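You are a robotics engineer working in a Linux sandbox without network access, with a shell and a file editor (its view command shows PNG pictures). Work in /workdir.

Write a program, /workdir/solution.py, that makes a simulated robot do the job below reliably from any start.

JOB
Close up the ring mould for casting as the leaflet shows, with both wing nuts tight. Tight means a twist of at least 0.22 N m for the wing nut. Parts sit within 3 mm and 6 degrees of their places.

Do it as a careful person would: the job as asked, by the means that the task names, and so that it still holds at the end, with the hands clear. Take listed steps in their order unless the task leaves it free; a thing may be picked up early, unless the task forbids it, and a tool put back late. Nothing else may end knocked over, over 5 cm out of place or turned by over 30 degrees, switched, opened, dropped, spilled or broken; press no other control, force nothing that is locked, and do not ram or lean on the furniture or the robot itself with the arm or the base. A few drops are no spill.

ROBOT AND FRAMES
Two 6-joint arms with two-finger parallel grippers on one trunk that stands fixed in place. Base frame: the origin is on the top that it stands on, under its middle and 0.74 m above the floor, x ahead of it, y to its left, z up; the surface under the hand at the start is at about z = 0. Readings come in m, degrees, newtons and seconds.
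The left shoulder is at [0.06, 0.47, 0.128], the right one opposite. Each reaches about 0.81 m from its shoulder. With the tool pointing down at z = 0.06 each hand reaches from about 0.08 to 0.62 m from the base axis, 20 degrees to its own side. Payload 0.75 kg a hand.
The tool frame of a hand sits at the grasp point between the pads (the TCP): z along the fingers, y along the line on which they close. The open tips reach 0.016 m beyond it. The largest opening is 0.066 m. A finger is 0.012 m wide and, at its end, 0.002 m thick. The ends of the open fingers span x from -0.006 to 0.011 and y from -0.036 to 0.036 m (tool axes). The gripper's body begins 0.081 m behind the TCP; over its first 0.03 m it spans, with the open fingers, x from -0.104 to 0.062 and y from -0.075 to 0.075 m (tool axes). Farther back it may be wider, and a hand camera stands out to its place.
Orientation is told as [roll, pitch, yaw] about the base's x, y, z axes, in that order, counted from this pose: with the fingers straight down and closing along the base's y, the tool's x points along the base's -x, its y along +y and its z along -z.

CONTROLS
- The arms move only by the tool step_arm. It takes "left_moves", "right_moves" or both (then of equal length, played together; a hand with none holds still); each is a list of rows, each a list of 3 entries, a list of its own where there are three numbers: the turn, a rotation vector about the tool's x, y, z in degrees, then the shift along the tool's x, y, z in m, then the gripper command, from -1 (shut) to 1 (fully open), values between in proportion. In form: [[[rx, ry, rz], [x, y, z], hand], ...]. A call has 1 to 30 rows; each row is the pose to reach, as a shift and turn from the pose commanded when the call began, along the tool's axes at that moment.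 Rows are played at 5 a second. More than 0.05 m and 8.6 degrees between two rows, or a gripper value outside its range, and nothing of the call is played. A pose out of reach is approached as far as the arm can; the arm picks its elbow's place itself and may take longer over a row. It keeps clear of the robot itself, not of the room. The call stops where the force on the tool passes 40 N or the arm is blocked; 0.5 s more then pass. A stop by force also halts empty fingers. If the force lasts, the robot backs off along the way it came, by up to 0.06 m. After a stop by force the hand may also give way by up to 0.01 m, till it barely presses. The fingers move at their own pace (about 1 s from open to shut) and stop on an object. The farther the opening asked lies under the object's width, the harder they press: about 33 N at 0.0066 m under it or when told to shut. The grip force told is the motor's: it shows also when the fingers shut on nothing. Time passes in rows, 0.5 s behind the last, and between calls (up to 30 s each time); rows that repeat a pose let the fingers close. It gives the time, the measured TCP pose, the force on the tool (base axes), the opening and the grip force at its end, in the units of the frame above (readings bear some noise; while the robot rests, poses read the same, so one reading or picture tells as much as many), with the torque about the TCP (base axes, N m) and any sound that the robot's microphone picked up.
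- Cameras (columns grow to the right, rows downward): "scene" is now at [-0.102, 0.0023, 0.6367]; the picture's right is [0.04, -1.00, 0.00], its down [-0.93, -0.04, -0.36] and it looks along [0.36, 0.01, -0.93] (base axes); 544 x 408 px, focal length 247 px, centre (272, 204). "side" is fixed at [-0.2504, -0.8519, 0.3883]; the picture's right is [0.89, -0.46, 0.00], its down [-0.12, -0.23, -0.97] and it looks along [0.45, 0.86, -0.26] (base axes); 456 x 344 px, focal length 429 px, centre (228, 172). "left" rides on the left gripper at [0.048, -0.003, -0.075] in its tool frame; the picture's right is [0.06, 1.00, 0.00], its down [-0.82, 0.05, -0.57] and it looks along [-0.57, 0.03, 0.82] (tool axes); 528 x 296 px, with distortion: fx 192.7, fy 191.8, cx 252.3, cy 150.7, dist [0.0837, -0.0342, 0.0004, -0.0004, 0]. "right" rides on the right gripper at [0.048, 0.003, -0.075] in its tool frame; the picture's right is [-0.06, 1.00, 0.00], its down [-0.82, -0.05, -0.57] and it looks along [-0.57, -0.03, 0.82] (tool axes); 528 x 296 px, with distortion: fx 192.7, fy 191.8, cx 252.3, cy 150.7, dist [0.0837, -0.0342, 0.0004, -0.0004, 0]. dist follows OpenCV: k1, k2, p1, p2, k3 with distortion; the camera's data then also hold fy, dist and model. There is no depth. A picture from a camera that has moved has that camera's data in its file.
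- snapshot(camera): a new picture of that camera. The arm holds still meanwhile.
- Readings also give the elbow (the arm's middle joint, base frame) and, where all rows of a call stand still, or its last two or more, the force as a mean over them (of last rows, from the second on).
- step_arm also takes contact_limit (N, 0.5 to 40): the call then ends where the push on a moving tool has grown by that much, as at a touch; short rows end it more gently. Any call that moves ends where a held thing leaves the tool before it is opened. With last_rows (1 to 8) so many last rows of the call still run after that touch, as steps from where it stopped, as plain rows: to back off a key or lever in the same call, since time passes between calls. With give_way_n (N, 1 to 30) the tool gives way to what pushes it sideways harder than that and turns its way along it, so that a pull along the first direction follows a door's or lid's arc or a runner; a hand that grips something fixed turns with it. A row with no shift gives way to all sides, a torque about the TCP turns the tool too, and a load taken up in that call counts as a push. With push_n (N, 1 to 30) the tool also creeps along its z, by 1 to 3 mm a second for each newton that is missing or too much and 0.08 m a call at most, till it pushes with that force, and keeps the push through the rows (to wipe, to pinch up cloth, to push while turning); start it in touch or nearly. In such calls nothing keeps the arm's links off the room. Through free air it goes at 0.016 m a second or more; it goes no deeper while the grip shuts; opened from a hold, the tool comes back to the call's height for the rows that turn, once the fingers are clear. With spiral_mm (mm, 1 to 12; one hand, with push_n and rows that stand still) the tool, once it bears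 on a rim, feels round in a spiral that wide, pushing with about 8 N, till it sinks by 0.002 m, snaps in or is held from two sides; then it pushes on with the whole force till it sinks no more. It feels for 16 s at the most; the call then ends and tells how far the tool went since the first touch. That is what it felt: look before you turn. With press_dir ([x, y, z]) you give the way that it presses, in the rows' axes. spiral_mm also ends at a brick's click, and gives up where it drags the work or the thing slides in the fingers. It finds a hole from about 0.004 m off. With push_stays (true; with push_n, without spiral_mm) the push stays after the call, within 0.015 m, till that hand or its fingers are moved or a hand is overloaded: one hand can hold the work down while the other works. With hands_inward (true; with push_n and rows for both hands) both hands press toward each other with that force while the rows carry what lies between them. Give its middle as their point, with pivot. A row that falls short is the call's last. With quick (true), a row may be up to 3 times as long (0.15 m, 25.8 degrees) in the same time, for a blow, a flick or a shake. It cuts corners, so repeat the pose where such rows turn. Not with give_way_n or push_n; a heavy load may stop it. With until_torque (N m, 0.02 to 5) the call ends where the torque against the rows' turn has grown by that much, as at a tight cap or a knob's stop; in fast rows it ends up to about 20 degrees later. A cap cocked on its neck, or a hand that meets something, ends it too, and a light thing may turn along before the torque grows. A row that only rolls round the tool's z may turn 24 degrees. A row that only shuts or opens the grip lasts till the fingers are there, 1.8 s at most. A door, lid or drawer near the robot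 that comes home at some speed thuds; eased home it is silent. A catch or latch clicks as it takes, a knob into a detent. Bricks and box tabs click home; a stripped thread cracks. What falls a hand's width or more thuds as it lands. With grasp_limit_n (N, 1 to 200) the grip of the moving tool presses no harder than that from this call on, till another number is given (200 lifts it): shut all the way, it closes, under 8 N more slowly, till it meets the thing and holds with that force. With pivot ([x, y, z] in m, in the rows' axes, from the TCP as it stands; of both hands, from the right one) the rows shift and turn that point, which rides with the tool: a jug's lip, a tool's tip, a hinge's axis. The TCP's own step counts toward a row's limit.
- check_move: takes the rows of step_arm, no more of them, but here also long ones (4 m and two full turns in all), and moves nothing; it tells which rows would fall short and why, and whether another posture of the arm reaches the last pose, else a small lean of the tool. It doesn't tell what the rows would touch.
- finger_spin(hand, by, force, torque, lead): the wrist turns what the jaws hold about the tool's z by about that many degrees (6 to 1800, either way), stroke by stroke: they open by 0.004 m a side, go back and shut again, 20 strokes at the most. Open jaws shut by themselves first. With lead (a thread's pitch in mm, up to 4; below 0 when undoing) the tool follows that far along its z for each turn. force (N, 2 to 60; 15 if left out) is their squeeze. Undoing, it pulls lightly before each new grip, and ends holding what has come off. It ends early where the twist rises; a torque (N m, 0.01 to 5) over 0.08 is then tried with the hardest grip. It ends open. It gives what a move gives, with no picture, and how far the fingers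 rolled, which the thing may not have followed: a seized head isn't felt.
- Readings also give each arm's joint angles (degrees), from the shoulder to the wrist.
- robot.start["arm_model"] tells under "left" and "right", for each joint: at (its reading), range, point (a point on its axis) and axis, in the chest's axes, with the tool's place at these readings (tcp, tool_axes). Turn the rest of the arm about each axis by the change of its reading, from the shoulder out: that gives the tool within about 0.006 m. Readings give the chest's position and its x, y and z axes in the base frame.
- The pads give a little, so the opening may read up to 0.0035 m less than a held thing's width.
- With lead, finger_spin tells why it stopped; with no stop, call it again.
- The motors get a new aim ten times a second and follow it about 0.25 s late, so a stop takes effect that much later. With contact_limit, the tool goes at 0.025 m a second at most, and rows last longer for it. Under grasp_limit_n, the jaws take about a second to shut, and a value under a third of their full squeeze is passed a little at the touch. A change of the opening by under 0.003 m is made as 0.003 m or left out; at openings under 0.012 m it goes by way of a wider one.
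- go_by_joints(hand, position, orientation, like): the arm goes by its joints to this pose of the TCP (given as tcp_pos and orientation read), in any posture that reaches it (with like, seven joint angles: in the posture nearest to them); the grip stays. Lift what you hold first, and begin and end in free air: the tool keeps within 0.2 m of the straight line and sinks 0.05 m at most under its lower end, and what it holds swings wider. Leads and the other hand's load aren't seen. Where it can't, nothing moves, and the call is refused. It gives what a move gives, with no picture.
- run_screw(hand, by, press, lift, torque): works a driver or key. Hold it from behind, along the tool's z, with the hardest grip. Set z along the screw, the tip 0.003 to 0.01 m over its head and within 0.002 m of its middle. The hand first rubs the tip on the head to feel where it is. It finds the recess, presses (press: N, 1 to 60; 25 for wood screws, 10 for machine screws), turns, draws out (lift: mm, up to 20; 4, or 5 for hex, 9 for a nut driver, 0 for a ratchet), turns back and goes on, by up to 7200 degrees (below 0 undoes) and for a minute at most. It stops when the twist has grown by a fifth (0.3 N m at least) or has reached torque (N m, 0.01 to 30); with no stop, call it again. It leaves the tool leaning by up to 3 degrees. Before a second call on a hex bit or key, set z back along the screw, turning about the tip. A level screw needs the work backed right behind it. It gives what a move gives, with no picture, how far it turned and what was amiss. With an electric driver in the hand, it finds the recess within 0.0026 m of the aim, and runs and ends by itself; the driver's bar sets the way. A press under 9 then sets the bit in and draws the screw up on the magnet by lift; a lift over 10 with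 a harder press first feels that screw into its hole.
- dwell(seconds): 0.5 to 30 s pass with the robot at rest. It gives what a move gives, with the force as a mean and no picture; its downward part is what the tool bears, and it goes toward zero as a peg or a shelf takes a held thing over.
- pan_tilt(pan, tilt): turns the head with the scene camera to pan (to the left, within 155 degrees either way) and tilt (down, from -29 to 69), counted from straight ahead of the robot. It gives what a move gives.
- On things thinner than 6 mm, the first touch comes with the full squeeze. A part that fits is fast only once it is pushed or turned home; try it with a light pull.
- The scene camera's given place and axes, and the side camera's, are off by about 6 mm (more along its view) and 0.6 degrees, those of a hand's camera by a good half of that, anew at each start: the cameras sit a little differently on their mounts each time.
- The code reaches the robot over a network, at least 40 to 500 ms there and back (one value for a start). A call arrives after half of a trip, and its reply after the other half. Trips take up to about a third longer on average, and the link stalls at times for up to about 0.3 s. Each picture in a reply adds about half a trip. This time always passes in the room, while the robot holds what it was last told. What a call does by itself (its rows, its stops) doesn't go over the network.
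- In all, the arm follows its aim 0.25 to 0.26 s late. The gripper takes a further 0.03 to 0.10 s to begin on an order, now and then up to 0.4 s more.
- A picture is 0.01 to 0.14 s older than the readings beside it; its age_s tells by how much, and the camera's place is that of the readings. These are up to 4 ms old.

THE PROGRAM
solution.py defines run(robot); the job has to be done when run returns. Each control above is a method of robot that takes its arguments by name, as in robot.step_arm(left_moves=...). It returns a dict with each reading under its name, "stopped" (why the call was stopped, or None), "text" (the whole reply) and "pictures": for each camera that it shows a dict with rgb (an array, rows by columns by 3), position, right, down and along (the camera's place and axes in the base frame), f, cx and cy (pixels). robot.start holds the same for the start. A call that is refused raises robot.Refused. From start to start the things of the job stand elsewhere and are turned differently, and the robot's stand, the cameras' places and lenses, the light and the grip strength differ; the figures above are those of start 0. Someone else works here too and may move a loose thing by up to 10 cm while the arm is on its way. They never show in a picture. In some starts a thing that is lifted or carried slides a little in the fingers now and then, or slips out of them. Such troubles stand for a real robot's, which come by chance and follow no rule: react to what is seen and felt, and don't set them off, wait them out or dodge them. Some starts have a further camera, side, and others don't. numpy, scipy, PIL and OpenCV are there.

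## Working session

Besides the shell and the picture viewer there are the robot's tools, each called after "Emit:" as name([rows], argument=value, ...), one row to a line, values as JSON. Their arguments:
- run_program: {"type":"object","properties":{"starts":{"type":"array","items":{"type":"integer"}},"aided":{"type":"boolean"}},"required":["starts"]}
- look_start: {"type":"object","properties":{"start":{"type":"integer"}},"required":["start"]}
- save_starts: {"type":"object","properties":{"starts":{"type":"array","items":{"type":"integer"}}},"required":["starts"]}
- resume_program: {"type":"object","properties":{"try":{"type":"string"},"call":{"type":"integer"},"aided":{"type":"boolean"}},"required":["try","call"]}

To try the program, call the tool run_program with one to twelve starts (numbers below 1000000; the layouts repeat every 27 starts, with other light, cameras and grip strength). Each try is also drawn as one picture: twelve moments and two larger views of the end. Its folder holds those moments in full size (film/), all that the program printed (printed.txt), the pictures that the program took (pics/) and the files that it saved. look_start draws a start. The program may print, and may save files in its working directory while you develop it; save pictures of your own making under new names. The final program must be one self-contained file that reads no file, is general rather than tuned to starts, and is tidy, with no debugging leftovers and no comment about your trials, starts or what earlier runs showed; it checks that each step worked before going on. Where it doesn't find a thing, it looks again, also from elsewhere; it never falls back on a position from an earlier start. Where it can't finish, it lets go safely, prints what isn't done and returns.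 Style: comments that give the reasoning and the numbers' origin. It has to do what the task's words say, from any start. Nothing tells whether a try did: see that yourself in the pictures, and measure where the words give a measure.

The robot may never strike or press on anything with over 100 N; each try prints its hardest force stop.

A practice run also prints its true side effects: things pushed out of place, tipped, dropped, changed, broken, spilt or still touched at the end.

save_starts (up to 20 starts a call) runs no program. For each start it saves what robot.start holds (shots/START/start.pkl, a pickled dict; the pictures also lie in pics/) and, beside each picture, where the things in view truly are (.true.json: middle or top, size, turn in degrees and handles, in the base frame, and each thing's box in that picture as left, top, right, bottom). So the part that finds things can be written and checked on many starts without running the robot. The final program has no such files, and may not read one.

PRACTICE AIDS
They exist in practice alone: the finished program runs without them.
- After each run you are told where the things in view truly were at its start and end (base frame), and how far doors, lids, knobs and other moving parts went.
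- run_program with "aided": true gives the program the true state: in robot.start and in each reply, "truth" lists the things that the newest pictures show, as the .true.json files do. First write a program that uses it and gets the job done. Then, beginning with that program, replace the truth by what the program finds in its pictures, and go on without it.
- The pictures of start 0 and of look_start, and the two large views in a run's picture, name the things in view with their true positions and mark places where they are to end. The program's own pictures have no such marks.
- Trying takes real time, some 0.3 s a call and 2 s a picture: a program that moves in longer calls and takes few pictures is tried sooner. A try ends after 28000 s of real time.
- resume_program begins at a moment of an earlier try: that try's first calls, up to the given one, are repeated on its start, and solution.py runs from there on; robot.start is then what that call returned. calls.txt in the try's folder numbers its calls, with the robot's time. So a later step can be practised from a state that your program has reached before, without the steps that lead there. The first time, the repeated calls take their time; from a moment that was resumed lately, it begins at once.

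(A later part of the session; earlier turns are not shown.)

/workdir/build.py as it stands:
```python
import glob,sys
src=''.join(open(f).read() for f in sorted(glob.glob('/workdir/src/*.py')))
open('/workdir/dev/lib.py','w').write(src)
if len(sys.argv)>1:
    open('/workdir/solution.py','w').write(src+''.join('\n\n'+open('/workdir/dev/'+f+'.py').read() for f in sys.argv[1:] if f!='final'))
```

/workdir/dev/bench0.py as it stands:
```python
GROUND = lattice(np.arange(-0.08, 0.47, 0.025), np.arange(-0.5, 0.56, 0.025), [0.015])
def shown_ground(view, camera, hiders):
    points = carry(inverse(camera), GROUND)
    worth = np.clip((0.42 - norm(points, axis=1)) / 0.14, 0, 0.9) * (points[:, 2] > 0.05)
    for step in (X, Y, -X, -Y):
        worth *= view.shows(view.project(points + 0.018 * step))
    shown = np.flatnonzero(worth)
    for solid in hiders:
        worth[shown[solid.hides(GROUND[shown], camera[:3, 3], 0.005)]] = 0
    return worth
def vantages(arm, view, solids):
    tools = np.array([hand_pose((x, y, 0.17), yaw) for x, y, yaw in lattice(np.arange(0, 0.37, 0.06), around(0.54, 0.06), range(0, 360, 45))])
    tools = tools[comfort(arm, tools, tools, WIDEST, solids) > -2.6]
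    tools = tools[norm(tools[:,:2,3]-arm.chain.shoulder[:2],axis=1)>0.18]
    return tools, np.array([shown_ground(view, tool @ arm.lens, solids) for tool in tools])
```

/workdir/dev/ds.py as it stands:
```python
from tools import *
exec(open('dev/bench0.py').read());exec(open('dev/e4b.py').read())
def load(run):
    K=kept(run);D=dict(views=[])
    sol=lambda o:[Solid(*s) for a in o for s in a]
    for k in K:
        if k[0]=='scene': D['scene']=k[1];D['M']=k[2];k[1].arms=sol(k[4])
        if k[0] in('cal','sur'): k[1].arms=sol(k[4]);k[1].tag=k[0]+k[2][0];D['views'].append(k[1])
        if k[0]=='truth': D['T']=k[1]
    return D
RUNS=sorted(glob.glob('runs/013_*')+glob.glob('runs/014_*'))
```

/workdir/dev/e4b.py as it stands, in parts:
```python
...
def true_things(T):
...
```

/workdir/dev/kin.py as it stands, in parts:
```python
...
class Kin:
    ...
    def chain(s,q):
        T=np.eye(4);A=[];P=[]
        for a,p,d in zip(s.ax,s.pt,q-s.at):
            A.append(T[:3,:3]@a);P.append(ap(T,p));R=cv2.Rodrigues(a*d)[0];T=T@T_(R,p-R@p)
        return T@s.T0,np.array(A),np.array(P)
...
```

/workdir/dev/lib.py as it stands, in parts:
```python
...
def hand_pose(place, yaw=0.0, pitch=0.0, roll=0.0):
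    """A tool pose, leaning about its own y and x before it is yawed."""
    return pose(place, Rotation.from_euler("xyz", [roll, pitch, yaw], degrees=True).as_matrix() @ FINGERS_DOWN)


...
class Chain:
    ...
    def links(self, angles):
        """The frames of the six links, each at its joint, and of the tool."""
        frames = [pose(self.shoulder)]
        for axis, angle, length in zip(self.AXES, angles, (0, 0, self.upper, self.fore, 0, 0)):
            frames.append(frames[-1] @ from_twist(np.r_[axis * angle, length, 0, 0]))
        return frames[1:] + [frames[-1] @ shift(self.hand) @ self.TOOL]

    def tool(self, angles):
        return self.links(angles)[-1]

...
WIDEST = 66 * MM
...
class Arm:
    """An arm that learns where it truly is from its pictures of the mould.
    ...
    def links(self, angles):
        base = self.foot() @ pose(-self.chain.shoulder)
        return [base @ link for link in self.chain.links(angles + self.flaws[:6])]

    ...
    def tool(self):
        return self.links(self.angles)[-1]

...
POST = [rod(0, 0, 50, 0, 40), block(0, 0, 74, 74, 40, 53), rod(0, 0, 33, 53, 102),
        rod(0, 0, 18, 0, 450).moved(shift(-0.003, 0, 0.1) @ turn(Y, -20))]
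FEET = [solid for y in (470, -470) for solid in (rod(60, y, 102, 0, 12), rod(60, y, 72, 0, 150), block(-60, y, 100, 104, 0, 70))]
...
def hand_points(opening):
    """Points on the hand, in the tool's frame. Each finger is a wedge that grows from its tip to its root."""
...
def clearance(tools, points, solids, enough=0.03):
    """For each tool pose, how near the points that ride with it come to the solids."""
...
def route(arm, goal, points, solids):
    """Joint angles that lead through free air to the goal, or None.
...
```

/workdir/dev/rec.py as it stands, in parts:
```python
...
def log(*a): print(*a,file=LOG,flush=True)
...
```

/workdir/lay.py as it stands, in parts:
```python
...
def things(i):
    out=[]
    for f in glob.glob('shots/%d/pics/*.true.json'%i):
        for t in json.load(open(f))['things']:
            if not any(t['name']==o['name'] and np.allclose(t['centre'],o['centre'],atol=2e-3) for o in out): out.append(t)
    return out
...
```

View /workdir/start0/pics/000_scene.png

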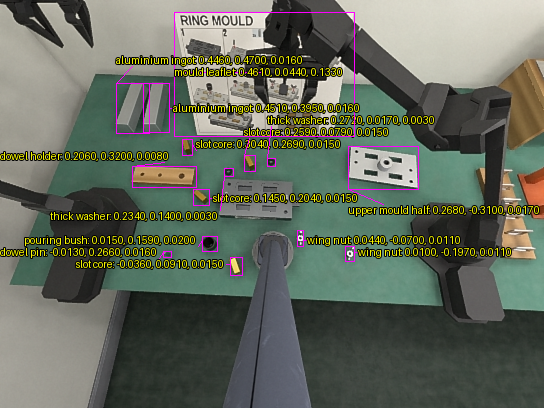

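```bash
cd /workdir && cut -c1-170 runs/012_start1/log.txt | awk 'NR>14' | grep -v "spiral" | head -150; sed -n 1,40p runs/012_start1/calls.txt | cut -c1-140
```

```text
47.76695772325866
err [ 0.3   0.1  -0.03 -0.58  0.52 -1.12]
  mould [ 1.25  2.82  1.79  0.63 10.28 -3.13] sd [ 2.5   2.66  3.03 20.59 15.77 13.41] 0.94 0.39
28.06141682045226
err [ 0.06 -0.2   0.13 -0.2  -0.09 -0.04]
  mould [ 0.14 -0.09 -0.13 -2.87 -0.82 -1.51] sd [0.38 0.74 0.37 2.14 1.48 2.57] 0.97 0.32
32.69386987528207
err [-0.12  0.28 -0.19  0.87 -0.1  -0.94]
  mould [ 0.    0.32 -0.03  0.68  0.11 -0.27] sd [0.28 0.43 0.18 0.78 0.62 0.73] 0.99 0.25
50.659490547384436
err [ 0.19  0.14  0.32  0.45 -0.71 -0.59]
  mould [ 0.22 -0.06 -0.01  0.26  0.29 -0.19] sd [0.21 0.3  0.16 0.44 0.48 0.46] 0.96 0.41
flaws [-0.28 -0.17 -0.14  1.49 -2.17  1.25] [-0.06  0.19 -0.19 -7.08 -3.85 -0.57] [-0.13 -0.02 -0.    0.03 -0.14 -0.03]
PLAN dowel pin -5.4 left 0.0 0 t 0.7
hover dowel pin left [-0.   -0.04  0.    0.46 -2.2  -0.18] 0.71 0.16
 at grasp [-0.12  0.06  0.07 -0.09 -0.2  -0.36]
 width 0.0087 22.7 moved [ 0.14  0.04 -0.01  0.01  0.5  -0.62]
  mould [ 0.19  0.08  0.07  0.51 -0.32 -0.19] sd [0.18 0.26 0.15 0.37 0.41 0.36] 1.0 0.22
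 held [-0.2  -0.03 -0.   -0.01 -0.06  0.  ] 0.67 foot at [231.53  76.28  62.11]
   TRUTH dowel pin [231.  78.  78.] -180.0 0 [62. 94.]
 T (0, 0) above [ 0.33 -0.18  2.25] pushed [ 0.33  0.41 -3.73] [1.1 0.1 1.5]
 T (1, 0) above [0.98 0.41 1.76] pushed [ 0.46  0.26 -3.57] [ 0.3 -0.7  2.6]
 T (-1, 0) above [-1.44 -0.25  2.24] pushed [-0.01  0.17 -2.93] [1.2 0.6 2.6]
 T (0, 1) above [-0.21  1.08  2.23] pushed [ 0.35  0.83 -2.83] [ 0.5 -0.2  2.4]
 T (0, -1) above [-0.26  0.24  2.09] pushed [ 0.69  0.13 -3.86] [-0.2  2.   2.6]
 T (2, 0) above [ 2.41 -0.66  3.08] pushed [ 2.63 -1.4  -0.19] [-1.3  3.7  8.6]
   TRUTH dowel pin [230.  80.  37.] 179.0 19 [20. 54.]
 held [-0.1  -3.03  0.    1.09  0.09  0.36] 0.33 foot at [228.06  78.97  37.32]
   TRUTH dowel pin [229.  80.  57.] 179.0 19 [40. 74.]
 T (0, -2) above [ 0.23 -1.87  1.82] pushed [ 0.14 -2.07 -2.84] [ 0.8 -1.4  1.7]
 T (-2, 2) above [-1.53  2.55  2.17] pushed [-1.68  2.3  -3.84] [-0.3 -0.9  1.7]
 T (0, 0) above [-0.17  0.37  2.54] pushed [ 0.18 -0.33 -3.75] [ 0.5 -1.4  1.5]
 seated [ -1.35  -1.15 -10.03] [-3.   4.  13.2]
   TRUTH dowel pin [229.  77.  37.] 178.0 32 [21. 54.]
   TRUTH dowel pin [222.  79.  29.] -91.0 90 [23. 35.]
PLAN dowel pin -6.5 left 1.0 0 t 1.1
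hover dowel pin left [ 0.02 -0.06  0.01 -0.04 -2.61 -0.14] 0.83 0.31
 at grasp [-0.01  0.09  0.2  -0.5   0.54 -0.44]
 width 0.0088 21.2 moved [ 0.   -0.   -0.    1.01  0.2  -0.5 ]
  mould [ 0.   -0.14  0.01 -0.11  0.1   0.24] sd [0.17 0.25 0.14 0.7  0.38 0.39] 0.98 0.14
 held [-0.1  -1.21  0.03  0.18  0.02 -0.08] 1.0 foot at [159.45 -80.48  60.53]
   TRUTH dowel pin [159. -79.  76.] 156.0 0 [60. 92.]
 T (0, 0) above [-0.67  0.71  1.92] pushed [ 0.11  0.44 -5.  ] [-0.1  0.1  1.5]
 T (1, 0) above [2.39 0.14 1.36] pushed [ 2.67 -1.09  0.04] [-1.   2.7  6.4]
   TRUTH dowel pin [159. -77.  31.] 154.0 10 [14. 48.]
 held [ 0.16 -1.21 -0.04 -0.22 -0.01 -0.6 ] 0.58 foot at [159.98 -78.02  31.62]
   TRUTH dowel pin [160. -77.  50.] 154.0 10 [33. 67.]
 T (-1, 0) above [-0.77 -0.06  1.88] pushed [-0.2  -0.52 -3.01] [0.1 0.1 3.6]
 T (0, 1) above [-0.78  1.07  2.43] pushed [-0.37  0.73 -3.26] [-0.7  0.6  4.6]
 T (0, -1) above [ 0.3  -0.11  1.81] pushed [ 0.47 -1.89 -3.33] [ 0.6 -1.6  7.7]
 T (2, 0) above [ 2.35 -0.2   2.24] pushed [ 2.26  0.35 -3.54] [0.7 0.7 3.8]
 T (0, -2) above [ 0.12 -1.58  2.34] pushed [ 0.39 -2.26 -3.26] [ 0.4 -0.3  4.4]
 T (-2, 2) above [-2.85  2.26  1.88] pushed [-1.68  1.16 -3.1 ] [-0.4  1.3  1.5]
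 T (0, 0) above [ 0.38 -0.14  2.73] pushed [-0.45 -0.24 -3.63] [0.  0.  5.6]
 seated [-0.57 -4.58 -4.88] [-0.7  2.1 12. ]
   TRUTH dowel pin [158. -84.  40.] 155.0 1 [24. 56.]
   TRUTH dowel pin [165. -68.  29.] 180.0 90 [22. 36.]
PLAN slot core -5.6 left 0.0 0 t 0.9
hover slot core left [ 0.03 -0.    0.3  -0.25 -2.11 -0.11] 0.89 0.3
 at grasp [-0.11  0.11  0.1   0.17 -0.74  1.01]
 width 0.0155 22.0 moved [-0.11 -0.07 -0.5  -0.31 -0.12 -1.38]
  mould [-0.01  0.03 -0.03 -0.02 -0.21 -0.01] sd [0.16 0.22 0.14 0.29 0.3  0.3 ] 0.99 0.22
 held [ 0.63  0.44  0.84 -0.42 -0.31  0.33] 0.94 foot at [221.96  33.3   58.61]
   TRUTH slot core [222.  35.  74.] 89.0 0 [60. 89.]
 T (0, 0) above [-0.13  0.13 -2.49] pushed [ 0.22 -0.05 -6.3 ] [-0.2  0.2  0.7]
 T (1, 0) above [ 1.3  -0.29  0.12] pushed [ 0.95 -0.38 -5.59] [-0.5  0.5  2.6]
 T (-1, 0) above [-0.68 -0.65 -0.01] pushed [ 0.03  0.11 -6.31] [ 1.5 -0.7  0.4]
 T (0, 1) above [ 0.18  1.35 -0.91] pushed [ 0.55  0.72 -6.1 ] [ 0.  -1.5  1.4]
 T (0, -1) above [-0.17 -0.15 -1.53] pushed [-0.1   0.03 -5.73] [0.6 1.4 2.7]
 T (2, 0) above [ 2.47 -0.24 -0.98] pushed [ 2.46 -0.83 -3.16] [0.5 2.4 8.1]
   TRUTH slot core [224.  35.  27.] 90.0 0 [12. 41.]
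 held [ 0.61  0.48  0.84 -0.38 -0.28  0.29] 0.92 foot at [222.8   35.25  30.16]
   TRUTH slot core [223.  37.  46.] 90.0 1 [31. 61.]
 T (0, -2) above [-0.24 -1.61 -0.2 ] pushed [ 0.28 -2.9  -3.97] [ 0.  -0.1  9.2]
   TRUTH slot core [224.  34.  31.] 90.0 16 [12. 51.]
 held [-2.34 -2.69  1.7  -1.    0.47 -1.28] 0.54 foot at [224.21  33.31  33.26]
   TRUTH slot core [224.  35.  49.] 90.0 15 [30. 68.]
 T (-2, 2) above [-2.23  2.18  0.69] pushed [-1.26 -0.07 -1.72] [ 0.  -0.7  8.2]
   TRUTH slot core [224.  35.  27.] 90.0 0 [12. 41.]
 held [ 0.26 -0.29  0.94 -0.32 -0.16 -2.85] 0.94 foot at [223.84  33.18  28.2 ]
   TRUTH slot core [224.  36.  45.] 90.0 0 [30. 59.]
 T (0, 0) above [-0.03 -0.51 -0.09] pushed [-0.27 -0.5  -6.41] [-0.2 -0.2  1. ]
 seated [  0.27  -0.39 -15.52] [-0.2 -1.1  0.9]
   TRUTH slot core [224.  35.  28.] 90.0 0 [13. 42.]
   TRUTH slot core [224.  35.  27.] 90.0 0 [12. 41.]
PLAN slot core -5.3 left 0.0 0 t 0.9
hover slot core left [-0.01 -0.09 -0.14  0.1  -1.99 -0.24] 0.89 0.38
 at grasp [-0.12 -0.07 -0.07  0.24 -0.14  0.31]
 width 0.0155 21.5 moved [ 0.16  0.12 -0.   -0.19  0.51 -0.73]
  mould [ 0.13 -0.11  0.01  0.09  0.01  0.04] sd [0.16 0.22 0.14 0.31 0.33 0.32] 1.0 0.13
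 held [ 0.82  0.01  0.12 -0.09 -0.24 -0.06] 0.8 foot at [167.8   32.8   59.72]
   TRUTH slot core [168.  35.  75.] 90.0 0 [60. 89.]
 T (0, 0) above [ 0.09  0.43 -0.48] pushed [ 0.21 -0.17 -6.37] [0.7 0.1 1.1]
 seated [  0.41  -0.61 -12.87] [-0.3  2.3 11.7]
   TRUTH slot core [168.  35.  27.] 90.0 0 [12. 41.]
   TRUTH slot core [168.  35.  27.] 90.0 0 [12. 41.]
PLAN slot core -5.3 left 0.0 1 t 1.1
hover slot core left [-0.   -0.05 -0.14 -0.34 -2.93  0.18] 0.74 0.29
 at grasp [ 0.16 -0.01 -0.08  0.25  0.16  0.28]
 width 0.0155 21.9 moved [ 0.   -0.01 -0.1   0.51  0.7  -0.71]
  mould [ 0.03 -0.01 -0.02  0.14  0.08  0.02] sd [0.15 0.21 0.14 0.3  0.3  0.33] 1.0 0.2
 held [ 0.39  0.27  0.14  0.04 -0.06  0.63] 0.81 foot at [168.93 -36.4   59.06]
   TRUTH slot core [169. -34.  75.] -90.0 0 [60. 89.]
 T (0, 0) above [ 0.91  1.99 -1.39] pushed [ 1.1   1.63 -3.38] [-2.3  7.5  6.2]
   TRUTH slot core [168. -36.  28.] -90.0 3 [12. 43.]
 seated [  0.11  -1.35 -12.74] [-0.7  2.7  9.3]
   TRUTH slot core [168. -36.  27.] -90.0 2 [12. 42.]
   TRUTH slot core [168. -35.  27.] -90.0 0 [12. 41.]
PLAN slot core -5.4 left 0.0 0 t 1.2
hover slot core left [-0.01 -0.08 -0.08 -0.15 -2.19 -0.21] 0.85 0.33
 at grasp [ 0.27  0.04 -0.11  0.09  0.36  0.06]
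 width 0.0155 22.0 moved [-0.09 -0.04 -0.    0.19  0.19 -0.49]
  mould [-0.02 -0.03 -0.02  0.19  0.1  -0.16] sd [0.15 0.2  0.14 0.29 0.33 0.32] 1.0 0.17
 held [ 0.68  0.42  0.24 -0.15 -0.22  0.17] 0.77 foot at [223.22 -36.94  57.6 ]
   TRUTH slot core [223. -35.  73.] 90.0 0 [58. 88.]
 T (0, 0) above [ 0.29 -0.18 -0.05] pushed [ 0.43 -0.32 -7.97] [ 1.2 -1.1  0. ]
 seated [  0.3   -0.21 -12.77] [ 0.2 -1.3 12.5]
   TRUTH slot core [224. -35.  27.] 90.0 0 [12. 41.]
   TRUTH slot core [224. -35.  27.] 90.0 0 [12. 41.]
PLAN upper half -5.1 right 0.0 0 t 0.1
hover upper half right [-0.02 -0.08  0.44 -0.12 -1.9  -0.37] 0.94 0.34
 at grasp [ 0.37  0.31 -0.09 -0.27  0.97  0.12]
 width 0.0359 21.7 moved [-0.29 -0.29 -0.11  0.35 -0.87 -0.36]
resync [-0.89  0.16  0.01 -3.   -2.04 -6.13]
  mould [0. 0. 0. 0. 0. 0.] sd [0.17 0.25 0.15 0.42 0.33 0.36] 0.0 -1.0
 held [-0.06 -0.61  0.04 -0.83  0.    0.38] 0.97 foot at [195.21  -0.78  58.81]
   TRUTH upper mould half [195.   1.  77.] 90.0 0 [59. 94.]
 T (0, 0) above [-0.    0.45 22.57] pushed [ 0.21 -0.37 16.45] [-0.7  0.3 -3.5]
 T (1, 0) above [ 1.6   0.63 21.81] pushed [ 1.6  -0.48 15.79] [ 0.2  0.5 -2.4]
 T (-1, 0) above [-0.46 -0.13 22.54] pushed [-0.19 -0.14 15.95] [ 1.   1.1 -3.4]
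 T (0, 1) above [-0.44  1.46 21.49] pushed [-0.1   1.24 16.99] [-0.4 -0.4 -3.4]
 T (0, -1) above [-0.33 -0.69 24.07] pushed [-0.22 -0.62 16.18] [ 0.   0.1 -2.8]
 T (2, 0) above [ 1.63  0.05 22.98] pushed [ 1.5  -0.31 15.78] [ 0.  -1.2 -3.5]
 T (0, -2) above [ 0.81 -1.33 24.75] pushed [-0.24 -0.55 15.57] [ 0.4  2.  -1.7]
 T (-2, 2) above [-3.12  2.67 25.17] pushed [-2.45  3.96 23.25] [-1.4 -2.2 10.6]
   TRUTH upper mould half [194.   1.  59.] 89.0 5 [34. 84.]
 held [ 0.09  4.95  1.92  0.47 -0.   -2.05] 0.97 foot at [193.93  -1.62  53.37]
   TRUTH upper mould half [193.   1.  71.] 88.0 5 [46. 97.]
 T (0, 0) above [-0.38 -0.37 20.86] pushed [-0.58  0.23 16.34] [ 0.  -0.4 -0.8]
 seated [-0.27  2.12 14.19] [-3.3 -9.1 23. ]
   TRUTH upper mould half [195.   2.  59.] 88.0 5 [35. 84.]
   TRUTH upper mould half [196.   0.  51.] 90.0 1 [33. 68.]
PLAN pouring bush -4.9 left 0.0 0 t 0.3
hover pouring bush left [-0.02  0.11 -0.01 -0.18 -1.7  -0.52] 0.93 0.28
 at grasp [ 0.11  0.08 -0.2   0.61  0.4   0.04]
 width 0.0309 22.2 moved [-0.   -0.1   0.1  -0.    0.08 -0.28]
  upper [0.51 0.14 0.49 0.43 2.5  4.42] 0.54
 held [ 0.28 -0.35  0.    0.18 -0.13 -0.48] 0.97 foot at [196.83  -2.25  68.99]
   TRUTH pouring bush [197.  -1.  89.] 166.0 0 [ 69. 110.]
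 T (0, 0) above [-0.48  0.32 33.41] pushed [ 0.21  0.61 30.8 ] [ 0.5 -0.9  0.7]
1 1.2 s go_by_joints
2 5.0 s step_arm
3 5.9 s go_by_joints
4 8.4 s step_arm
5 8.6 s snapshot
6 11.8 s step_arm
7 14.5 s step_arm
8 14.7 s snapshot
9 19.2 s step_arm
10 19.4 s snapshot
11 24.2 s step_arm
12 24.4 s snapshot
13 28.3 s step_arm
14 32.0 s step_arm
15 32.2 s snapshot
16 34.0 s step_arm
17 37.9 s step_arm
18 40.8 s step_arm
19 43.5 s step_arm
20 43.6 s snapshot
21 48.5 s step_arm
22 48.7 s snapshot
23 53.7 s step_arm
24 53.9 s snapshot
25 57.9 s step_arm
26 61.4 s step_arm
27 61.5 s snapshot
28 63.3 s step_arm
29 67.1 s step_arm
30 71.1 s step_arm
31 72.2 s step_arm
32 72.3 s snapshot
33 74.5 s step_arm
34 75.9 s step_arm
35 77.4 s step_arm
36 79.0 s step_arm
37 81.3 s step_arm
38 84.2 s step_arm
39 84.4 s snapshot
40 87.1 s step_arm
```

```bash
cd /workdir && cat dev/t25.py; cat lay.py; python3 - <<'E'
import pickle
s,L=pickle.load(open('runs/012_start1/log.pkl','rb'))
print([k for k in s.keys()])
for n,k,r in L[5:8]:
    print(n,{a:b for a,b in r.items() if a not in('pictures','truth')}, list(r['pictures']))
E
```

```text
from ds import *
import time
NM=dict(KINDS);NM.update({'dowel holder':HOLDER,'aluminium ingot':INGOT,'mould leaflet':LEAFLET})
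def match(D,th):
    c=[(norm((np.array(t['centre'])-carry(D['W'],th.middle))[:2]),t) for t in D['T'] if NM.get(t['name']) is th.kind]
    d,t=min(c,key=lambda x:x[0]) if c else (9,None)
    return d,t
def world(D):
    m=D['M'][:3,3];true=np.array([min((0.146,0.196),key=lambda x:abs(x-m[0])),min((-.05,0,.05),key=lambda x:abs(x-m[1])),MOULD_TOP])
    D['W']=pose(true)@inverse(D['M'])
def ok(D,th):
    d,t=match(D,th);up=abs(th.frame[2,2])>0.9
    return d<(0.008 if th.kind.height<0.1 else 0.04) and up==(t['tilt']<45)
def desc(D,th):
    d,t=match(D,th);up=abs(th.frame[2,2])>0.9
    return ('' if ok(D,th) else '!')+'%s%s %.2f d%.0f'%(th.kind.name.split()[-1][:4],'' if up else '(L)',th.mark,d*1e3)
if __name__=='__main__':
  ims=[]
  for run in RUNS[:int(sys.argv[1])]:
    D=load(run);world(D);v=D['scene'];fixed=POST+FEET+[s.moved(D['M']) for s in LOWER_HALF.solids]
    t0=time.time();S=Colours(v,fixed+v.arms).find([LEAFLET,UPPER_HALF,HOLDER,INGOT],2)
    print(run,'%.1fs'%(time.time()-t0),[desc(D,t) for t in S])
    big=[s for t in S for s in t.solids]
    for v in D['views']:
        t0=time.time();S=Colours(v,fixed+v.arms+big).find([CORE,BUSH,NUT,WASHER,PIN],0.38)
        if len(sys.argv)>2 and S: print('  ',v.tag,'%.1fs'%(time.time()-t0),', '.join(desc(D,t) for t in S))
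        for t in S:
            if not ok(D,t): ims.append(crop(v,t.middle,35,150,0.8,[over(v,t.kind.shape,t.frame)],desc(D,t)))
  print(len(ims));mont(ims[:60],'v/a.png',10)
import json,glob,pickle,numpy as np
def things(i):
    out=[]
    for f in glob.glob('shots/%d/pics/*.true.json'%i):
        for t in json.load(open(f))['things']:
            if not any(t['name']==o['name'] and np.allclose(t['centre'],o['centre'],atol=2e-3) for o in out): out.append(t)
    return out
if __name__=='__main__':
  names={}
  for i in range(27):
    T=things(i); d=pickle.load(open('shots/%d/start.pkl'%i,'rb'))
    for t in T: names.setdefault(t['name'],[]).append((i,t))
    print(i,d['head pan, tilt'],d['chest position'],d['pictures']['scene']['f'],d['pictures']['left']['f'],d['pictures']['right']['f'],d['left_tcp_pos'],d['right_tcp_pos'],list(d['pictures']))
  for n,L in names.items():
    C=np.array([t['centre'] for _,t in L])
    print(n,len(L),C.min(0),C.max(0),{tuple(t['size']) for _,t in L},{t['tilt'] for _,t in L}, {k for _,t in L for k in t})
['stopped', 'text', 't', 'left_tcp_pos', 'left_orientation', 'left_contact_force', 'left_torque', 'left_grip_width', 'left_gripper_force', 'left_joint angles', 'left_elbow', 'right_tcp_pos', 'right_orientation', 'right_contact_force', 'right_torque', 'right_grip_width', 'right_gripper_force', 'right_joint angles', 'right_elbow', 'chest position', 'chest axes', 'head pan, tilt', 'truth', 'pictures', 'arm_model']
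step_arm {'stopped': None, 'text': "t: 11.8\nleft_tcp_pos: [0.2593, 0.4402, 0.2201]\nleft_orientation: [-0.1, -0.2, 0.0]\nleft_contact_force: [2.3, -0.3, 2.3]\nleft_torque: [0.1, 0.11, 0.01]\nleft_grip_width: 0.066\nleft_gripper_force: 0.0\nleft_joint angles: [8.4, -30.2, 0.0, 119.7, 0.1, 90.3, 8.4]\nleft_elbow: [-0.0381, 0.4849, 0.4171]\nright_tcp_pos: [0.2744, -0.3011, 0.1729]\nright_orientation: [3.5, -8.7, 56.0]\nright_contact_force: [-0.2, -0.4, 1.8]\nright_torque: [-0.13, 0.09, 0.03]\nright_grip_width: 0.066\nright_gripper_force: 0.0\nright_joint angles: [33.5, -19.6, 0.0, 121.3, 6.8, 71.8, -24.6]\nright_elbow: [0.023, -0.4951, 0.431]\nright joints allow a turn about the tool's z of: [200.0, -150.0]\nchest position: [-0.0002, 0.0, 0.128]\nchest axes: [[1.0, 0.0, 0.0], [0.0, 1.0, 0.0], [0.0, 0.0, 1.0]]\nhead pan, tilt: [-18.8, 68.3]", 't': 11.8, 'left_tcp_pos': [0.2593, 0.4402, 0.2201], 'left_orientation': [-0.1, -0.2, 0.0], 'left_contact_force': [2.3, -0.3, 2.3], 'left_torque': [0.1, 0.11, 0.01], 'left_grip_width': 0.066, 'left_gripper_force': 0.0, 'left_joint angles': [8.4, -30.2, 0.0, 119.7, 0.1, 90.3, 8.4], 'left_elbow': [-0.0381, 0.4849, 0.4171], 'right_tcp_pos': [0.2744, -0.3011, 0.1729], 'right_orientation': [3.5, -8.7, 56.0], 'right_contact_force': [-0.2, -0.4, 1.8], 'right_torque': [-0.13, 0.09, 0.03], 'right_grip_width': 0.066, 'right_gripper_force': 0.0, 'right_joint angles': [33.5, -19.6, 0.0, 121.3, 6.8, 71.8, -24.6], 'right_elbow': [0.023, -0.4951, 0.431], "right joints allow a turn about the tool's z of": [200.0, -150.0], 'chest position': [-0.0002, 0.0, 0.128], 'chest axes': [[1.0, 0.0, 0.0], [0.0, 1.0, 0.0], [0.0, 0.0, 1.0]], 'head pan, tilt': [-18.8, 68.3]} []
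step_arm {'stopped': None, 'text': "t: 14.5\nleft_tcp_pos: [0.2592, 0.4402, 0.2199]\nleft_orientation: [-0.1, -0.2, 0.1]\nleft_contact_force: [2.5, 0.1, 2.0]\nleft_mean force: [2.44, -0.9, 1.13]\nleft_torque: [0.08, 0.1, -0.01]\nleft_grip_width: 0.066\nleft_gripper_force: 0.0\nleft_joint angles: [8.4, -30.2, 0.0, 119.7, 0.1, 90.2, 8.4]\nleft_elbow: [-0.0381, 0.4849, 0.4171]\nright_tcp_pos: [0.2356, -0.2014, 0.1429]\nright_orientation: [0.1, -14.7, 90.5]\nright_contact_force: [-1.3, -2.3, -1.0]\nright_mean force: [-1.6, -2.15, -0.22]\nright_torque: [-0.1, 0.17, 0.03]\nright_grip_width: 0.066\nright_gripper_force: 0.0\nright_joint angles: [51.0, -11.9, 0.0, 120.9, 10.8, 60.0, -44.0]\nright_elbow: [0.0577, -0.4731, 0.4341]\nright joints allow a turn about the tool's z of: [220.0, -130.0]\nchest position: [-0.0002, 0.0, 0.128]\nchest axes: [[1.0, 0.0, 0.0], [0.0, 1.0, 0.0], [0.0, 0.0, 1.0]]\nhead pan, tilt: [-18.8, 68.3]", 't': 14.5, 'left_tcp_pos': [0.2592, 0.4402, 0.2199], 'left_orientation': [-0.1, -0.2, 0.1], 'left_contact_force': [2.5, 0.1, 2.0], 'left_mean force': [2.44, -0.9, 1.13], 'left_torque': [0.08, 0.1, -0.01], 'left_grip_width': 0.066, 'left_gripper_force': 0.0, 'left_joint angles': [8.4, -30.2, 0.0, 119.7, 0.1, 90.2, 8.4], 'left_elbow': [-0.0381, 0.4849, 0.4171], 'right_tcp_pos': [0.2356, -0.2014, 0.1429], 'right_orientation': [0.1, -14.7, 90.5], 'right_contact_force': [-1.3, -2.3, -1.0], 'right_mean force': [-1.6, -2.15, -0.22], 'right_torque': [-0.1, 0.17, 0.03], 'right_grip_width': 0.066, 'right_gripper_force': 0.0, 'right_joint angles': [51.0, -11.9, 0.0, 120.9, 10.8, 60.0, -44.0], 'right_elbow': [0.0577, -0.4731, 0.4341], "right joints allow a turn about the tool's z of": [220.0, -130.0], 'chest position': [-0.0002, 0.0, 0.128], 'chest axes': [[1.0, 0.0,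 0.0], [0.0, 1.0, 0.0], [0.0, 0.0, 1.0]], 'head pan, tilt': [-18.8, 68.3]} []
snapshot {'stopped': None, 'text': 'taken', 'taken': ''} ['right']
```

```bash
cd /workdir && cat > dev/t30.py <<'E'
from ds import *
import lay
class R:
    def __init__(s,i): s.start=pickle.load(open('shots/%d/start.pkl'%i,'rb'))
for i in range(27):
    r=R(i);T,F=true_things(lay.things(i));o=[]
    for side in('right','left'):
        a=Arm(r,side);g=hand_pose(a.chain.shoulder*[1,1,0]+[0.2,0,0.25]);p=route(a,g,hand_points(WIDEST),POST+FEET)
        tools=np.array([a.links(q)[-1] for q in p]);o+=[a.tool[:3,3],len(p),round(clearance(tools,hand_points(WIDEST),F,0.2).min(),3)]
    print(i,*o)
E
python3 build.py && cd dev && python3 t30.py; grep -n "^def\|^class" tools.py
```

```text
0 [ 0.29 -0.01  0.23] 16 0.077 [0.38 0.44 0.28] 5 0.173
1 [ 0.29 -0.02  0.23] 15 0.089 [0.37 0.41 0.31] 6 0.2
2 [ 0.31 -0.17  0.29] 11 0.165 [0.34 0.1  0.26] 13 0.087
3 [ 0.35 -0.42  0.32] 6 0.2 [0.39 0.47 0.2 ] 5 0.169
4 [ 0.3  -0.29  0.34] 7 0.2 [0.29 0.02 0.23] 16 0.068
5 [ 0.29 -0.01  0.23] 16 0.026 [0.29 0.2  0.31] 10 0.107
6 [ 0.33 -0.13  0.23] 12 0.099 [0.31 0.17 0.23] 11 0.117
7 [ 0.29 -0.3   0.3 ] 7 0.146 [0.29 0.02 0.23] 16 0.086
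8 [ 0.36 -0.31  0.23] 7 0.072 [0.35 0.05 0.23] 15 0.091
9 [ 0.35 -0.05  0.23] 15 0.08 [0.3  0.19 0.26] 10 0.13
10 [ 0.35 -0.07  0.25] 14 0.1 [0.33 0.26 0.29] 8 0.15
11 [ 0.3  -0.19  0.3 ] 10 0.2 [0.34 0.08 0.23] 14 0.072
12 [ 0.35 -0.23  0.23] 9 0.09 [0.35 0.05 0.23] 15 0.083
13 [ 0.4  -0.47  0.2 ] 5 0.2 [0.38 0.45 0.3 ] 6 0.2
14 [ 0.34 -0.24  0.23] 9 0.119 [0.33 0.12 0.23] 13 0.073
15 [ 0.3  -0.19  0.31] 10 0.178 [0.34 0.09 0.23] 14 0.099
16 [ 0.35 -0.06  0.23] 14 0.083 [0.29 0.3  0.35] 7 0.2
17 [ 0.35 -0.05  0.23] 15 0.055 [0.43 0.37 0.23] 7 0.103
18 [ 0.32 -0.15  0.23] 11 0.098 [0.33 0.13 0.23] 12 0.092
19 [ 0.3  -0.18  0.28] 10 0.151 [0.34 0.1  0.23] 13 0.069
20 [ 0.27 -0.32  0.34] 6 0.2 [ 0.29 -0.    0.23] 16 0.088
21 [ 0.29 -0.01  0.23] 16 0.096 [0.35 0.43 0.28] 4 0.2
22 [ 0.33 -0.13  0.23] 12 0.098 [0.32 0.15 0.26] 11 0.122
23 [ 0.27 -0.4   0.31] 4 0.2 [0.4  0.47 0.3 ] 6 0.2
24 [ 0.38 -0.46  0.26] 5 0.199 [0.29 0.   0.23] 16 0.071
25 [ 0.29 -0.2   0.28] 10 0.163 [0.28 0.06 0.28] 14 0.157
26 [ 0.4  -0.47  0.2 ] 5 0.2 [0.29 0.37 0.3 ] 4 0.2
5:def show(v,items,box=None,size=400,gamma=0.7,text=None):
16:def over(v,shape,frame,col=(0,0,255),camera=None):
19:def unview(d):
21:def kept(run):
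23:def crop(v,p,r=45,size=300,gamma=0.7,items=(),text=None):
```

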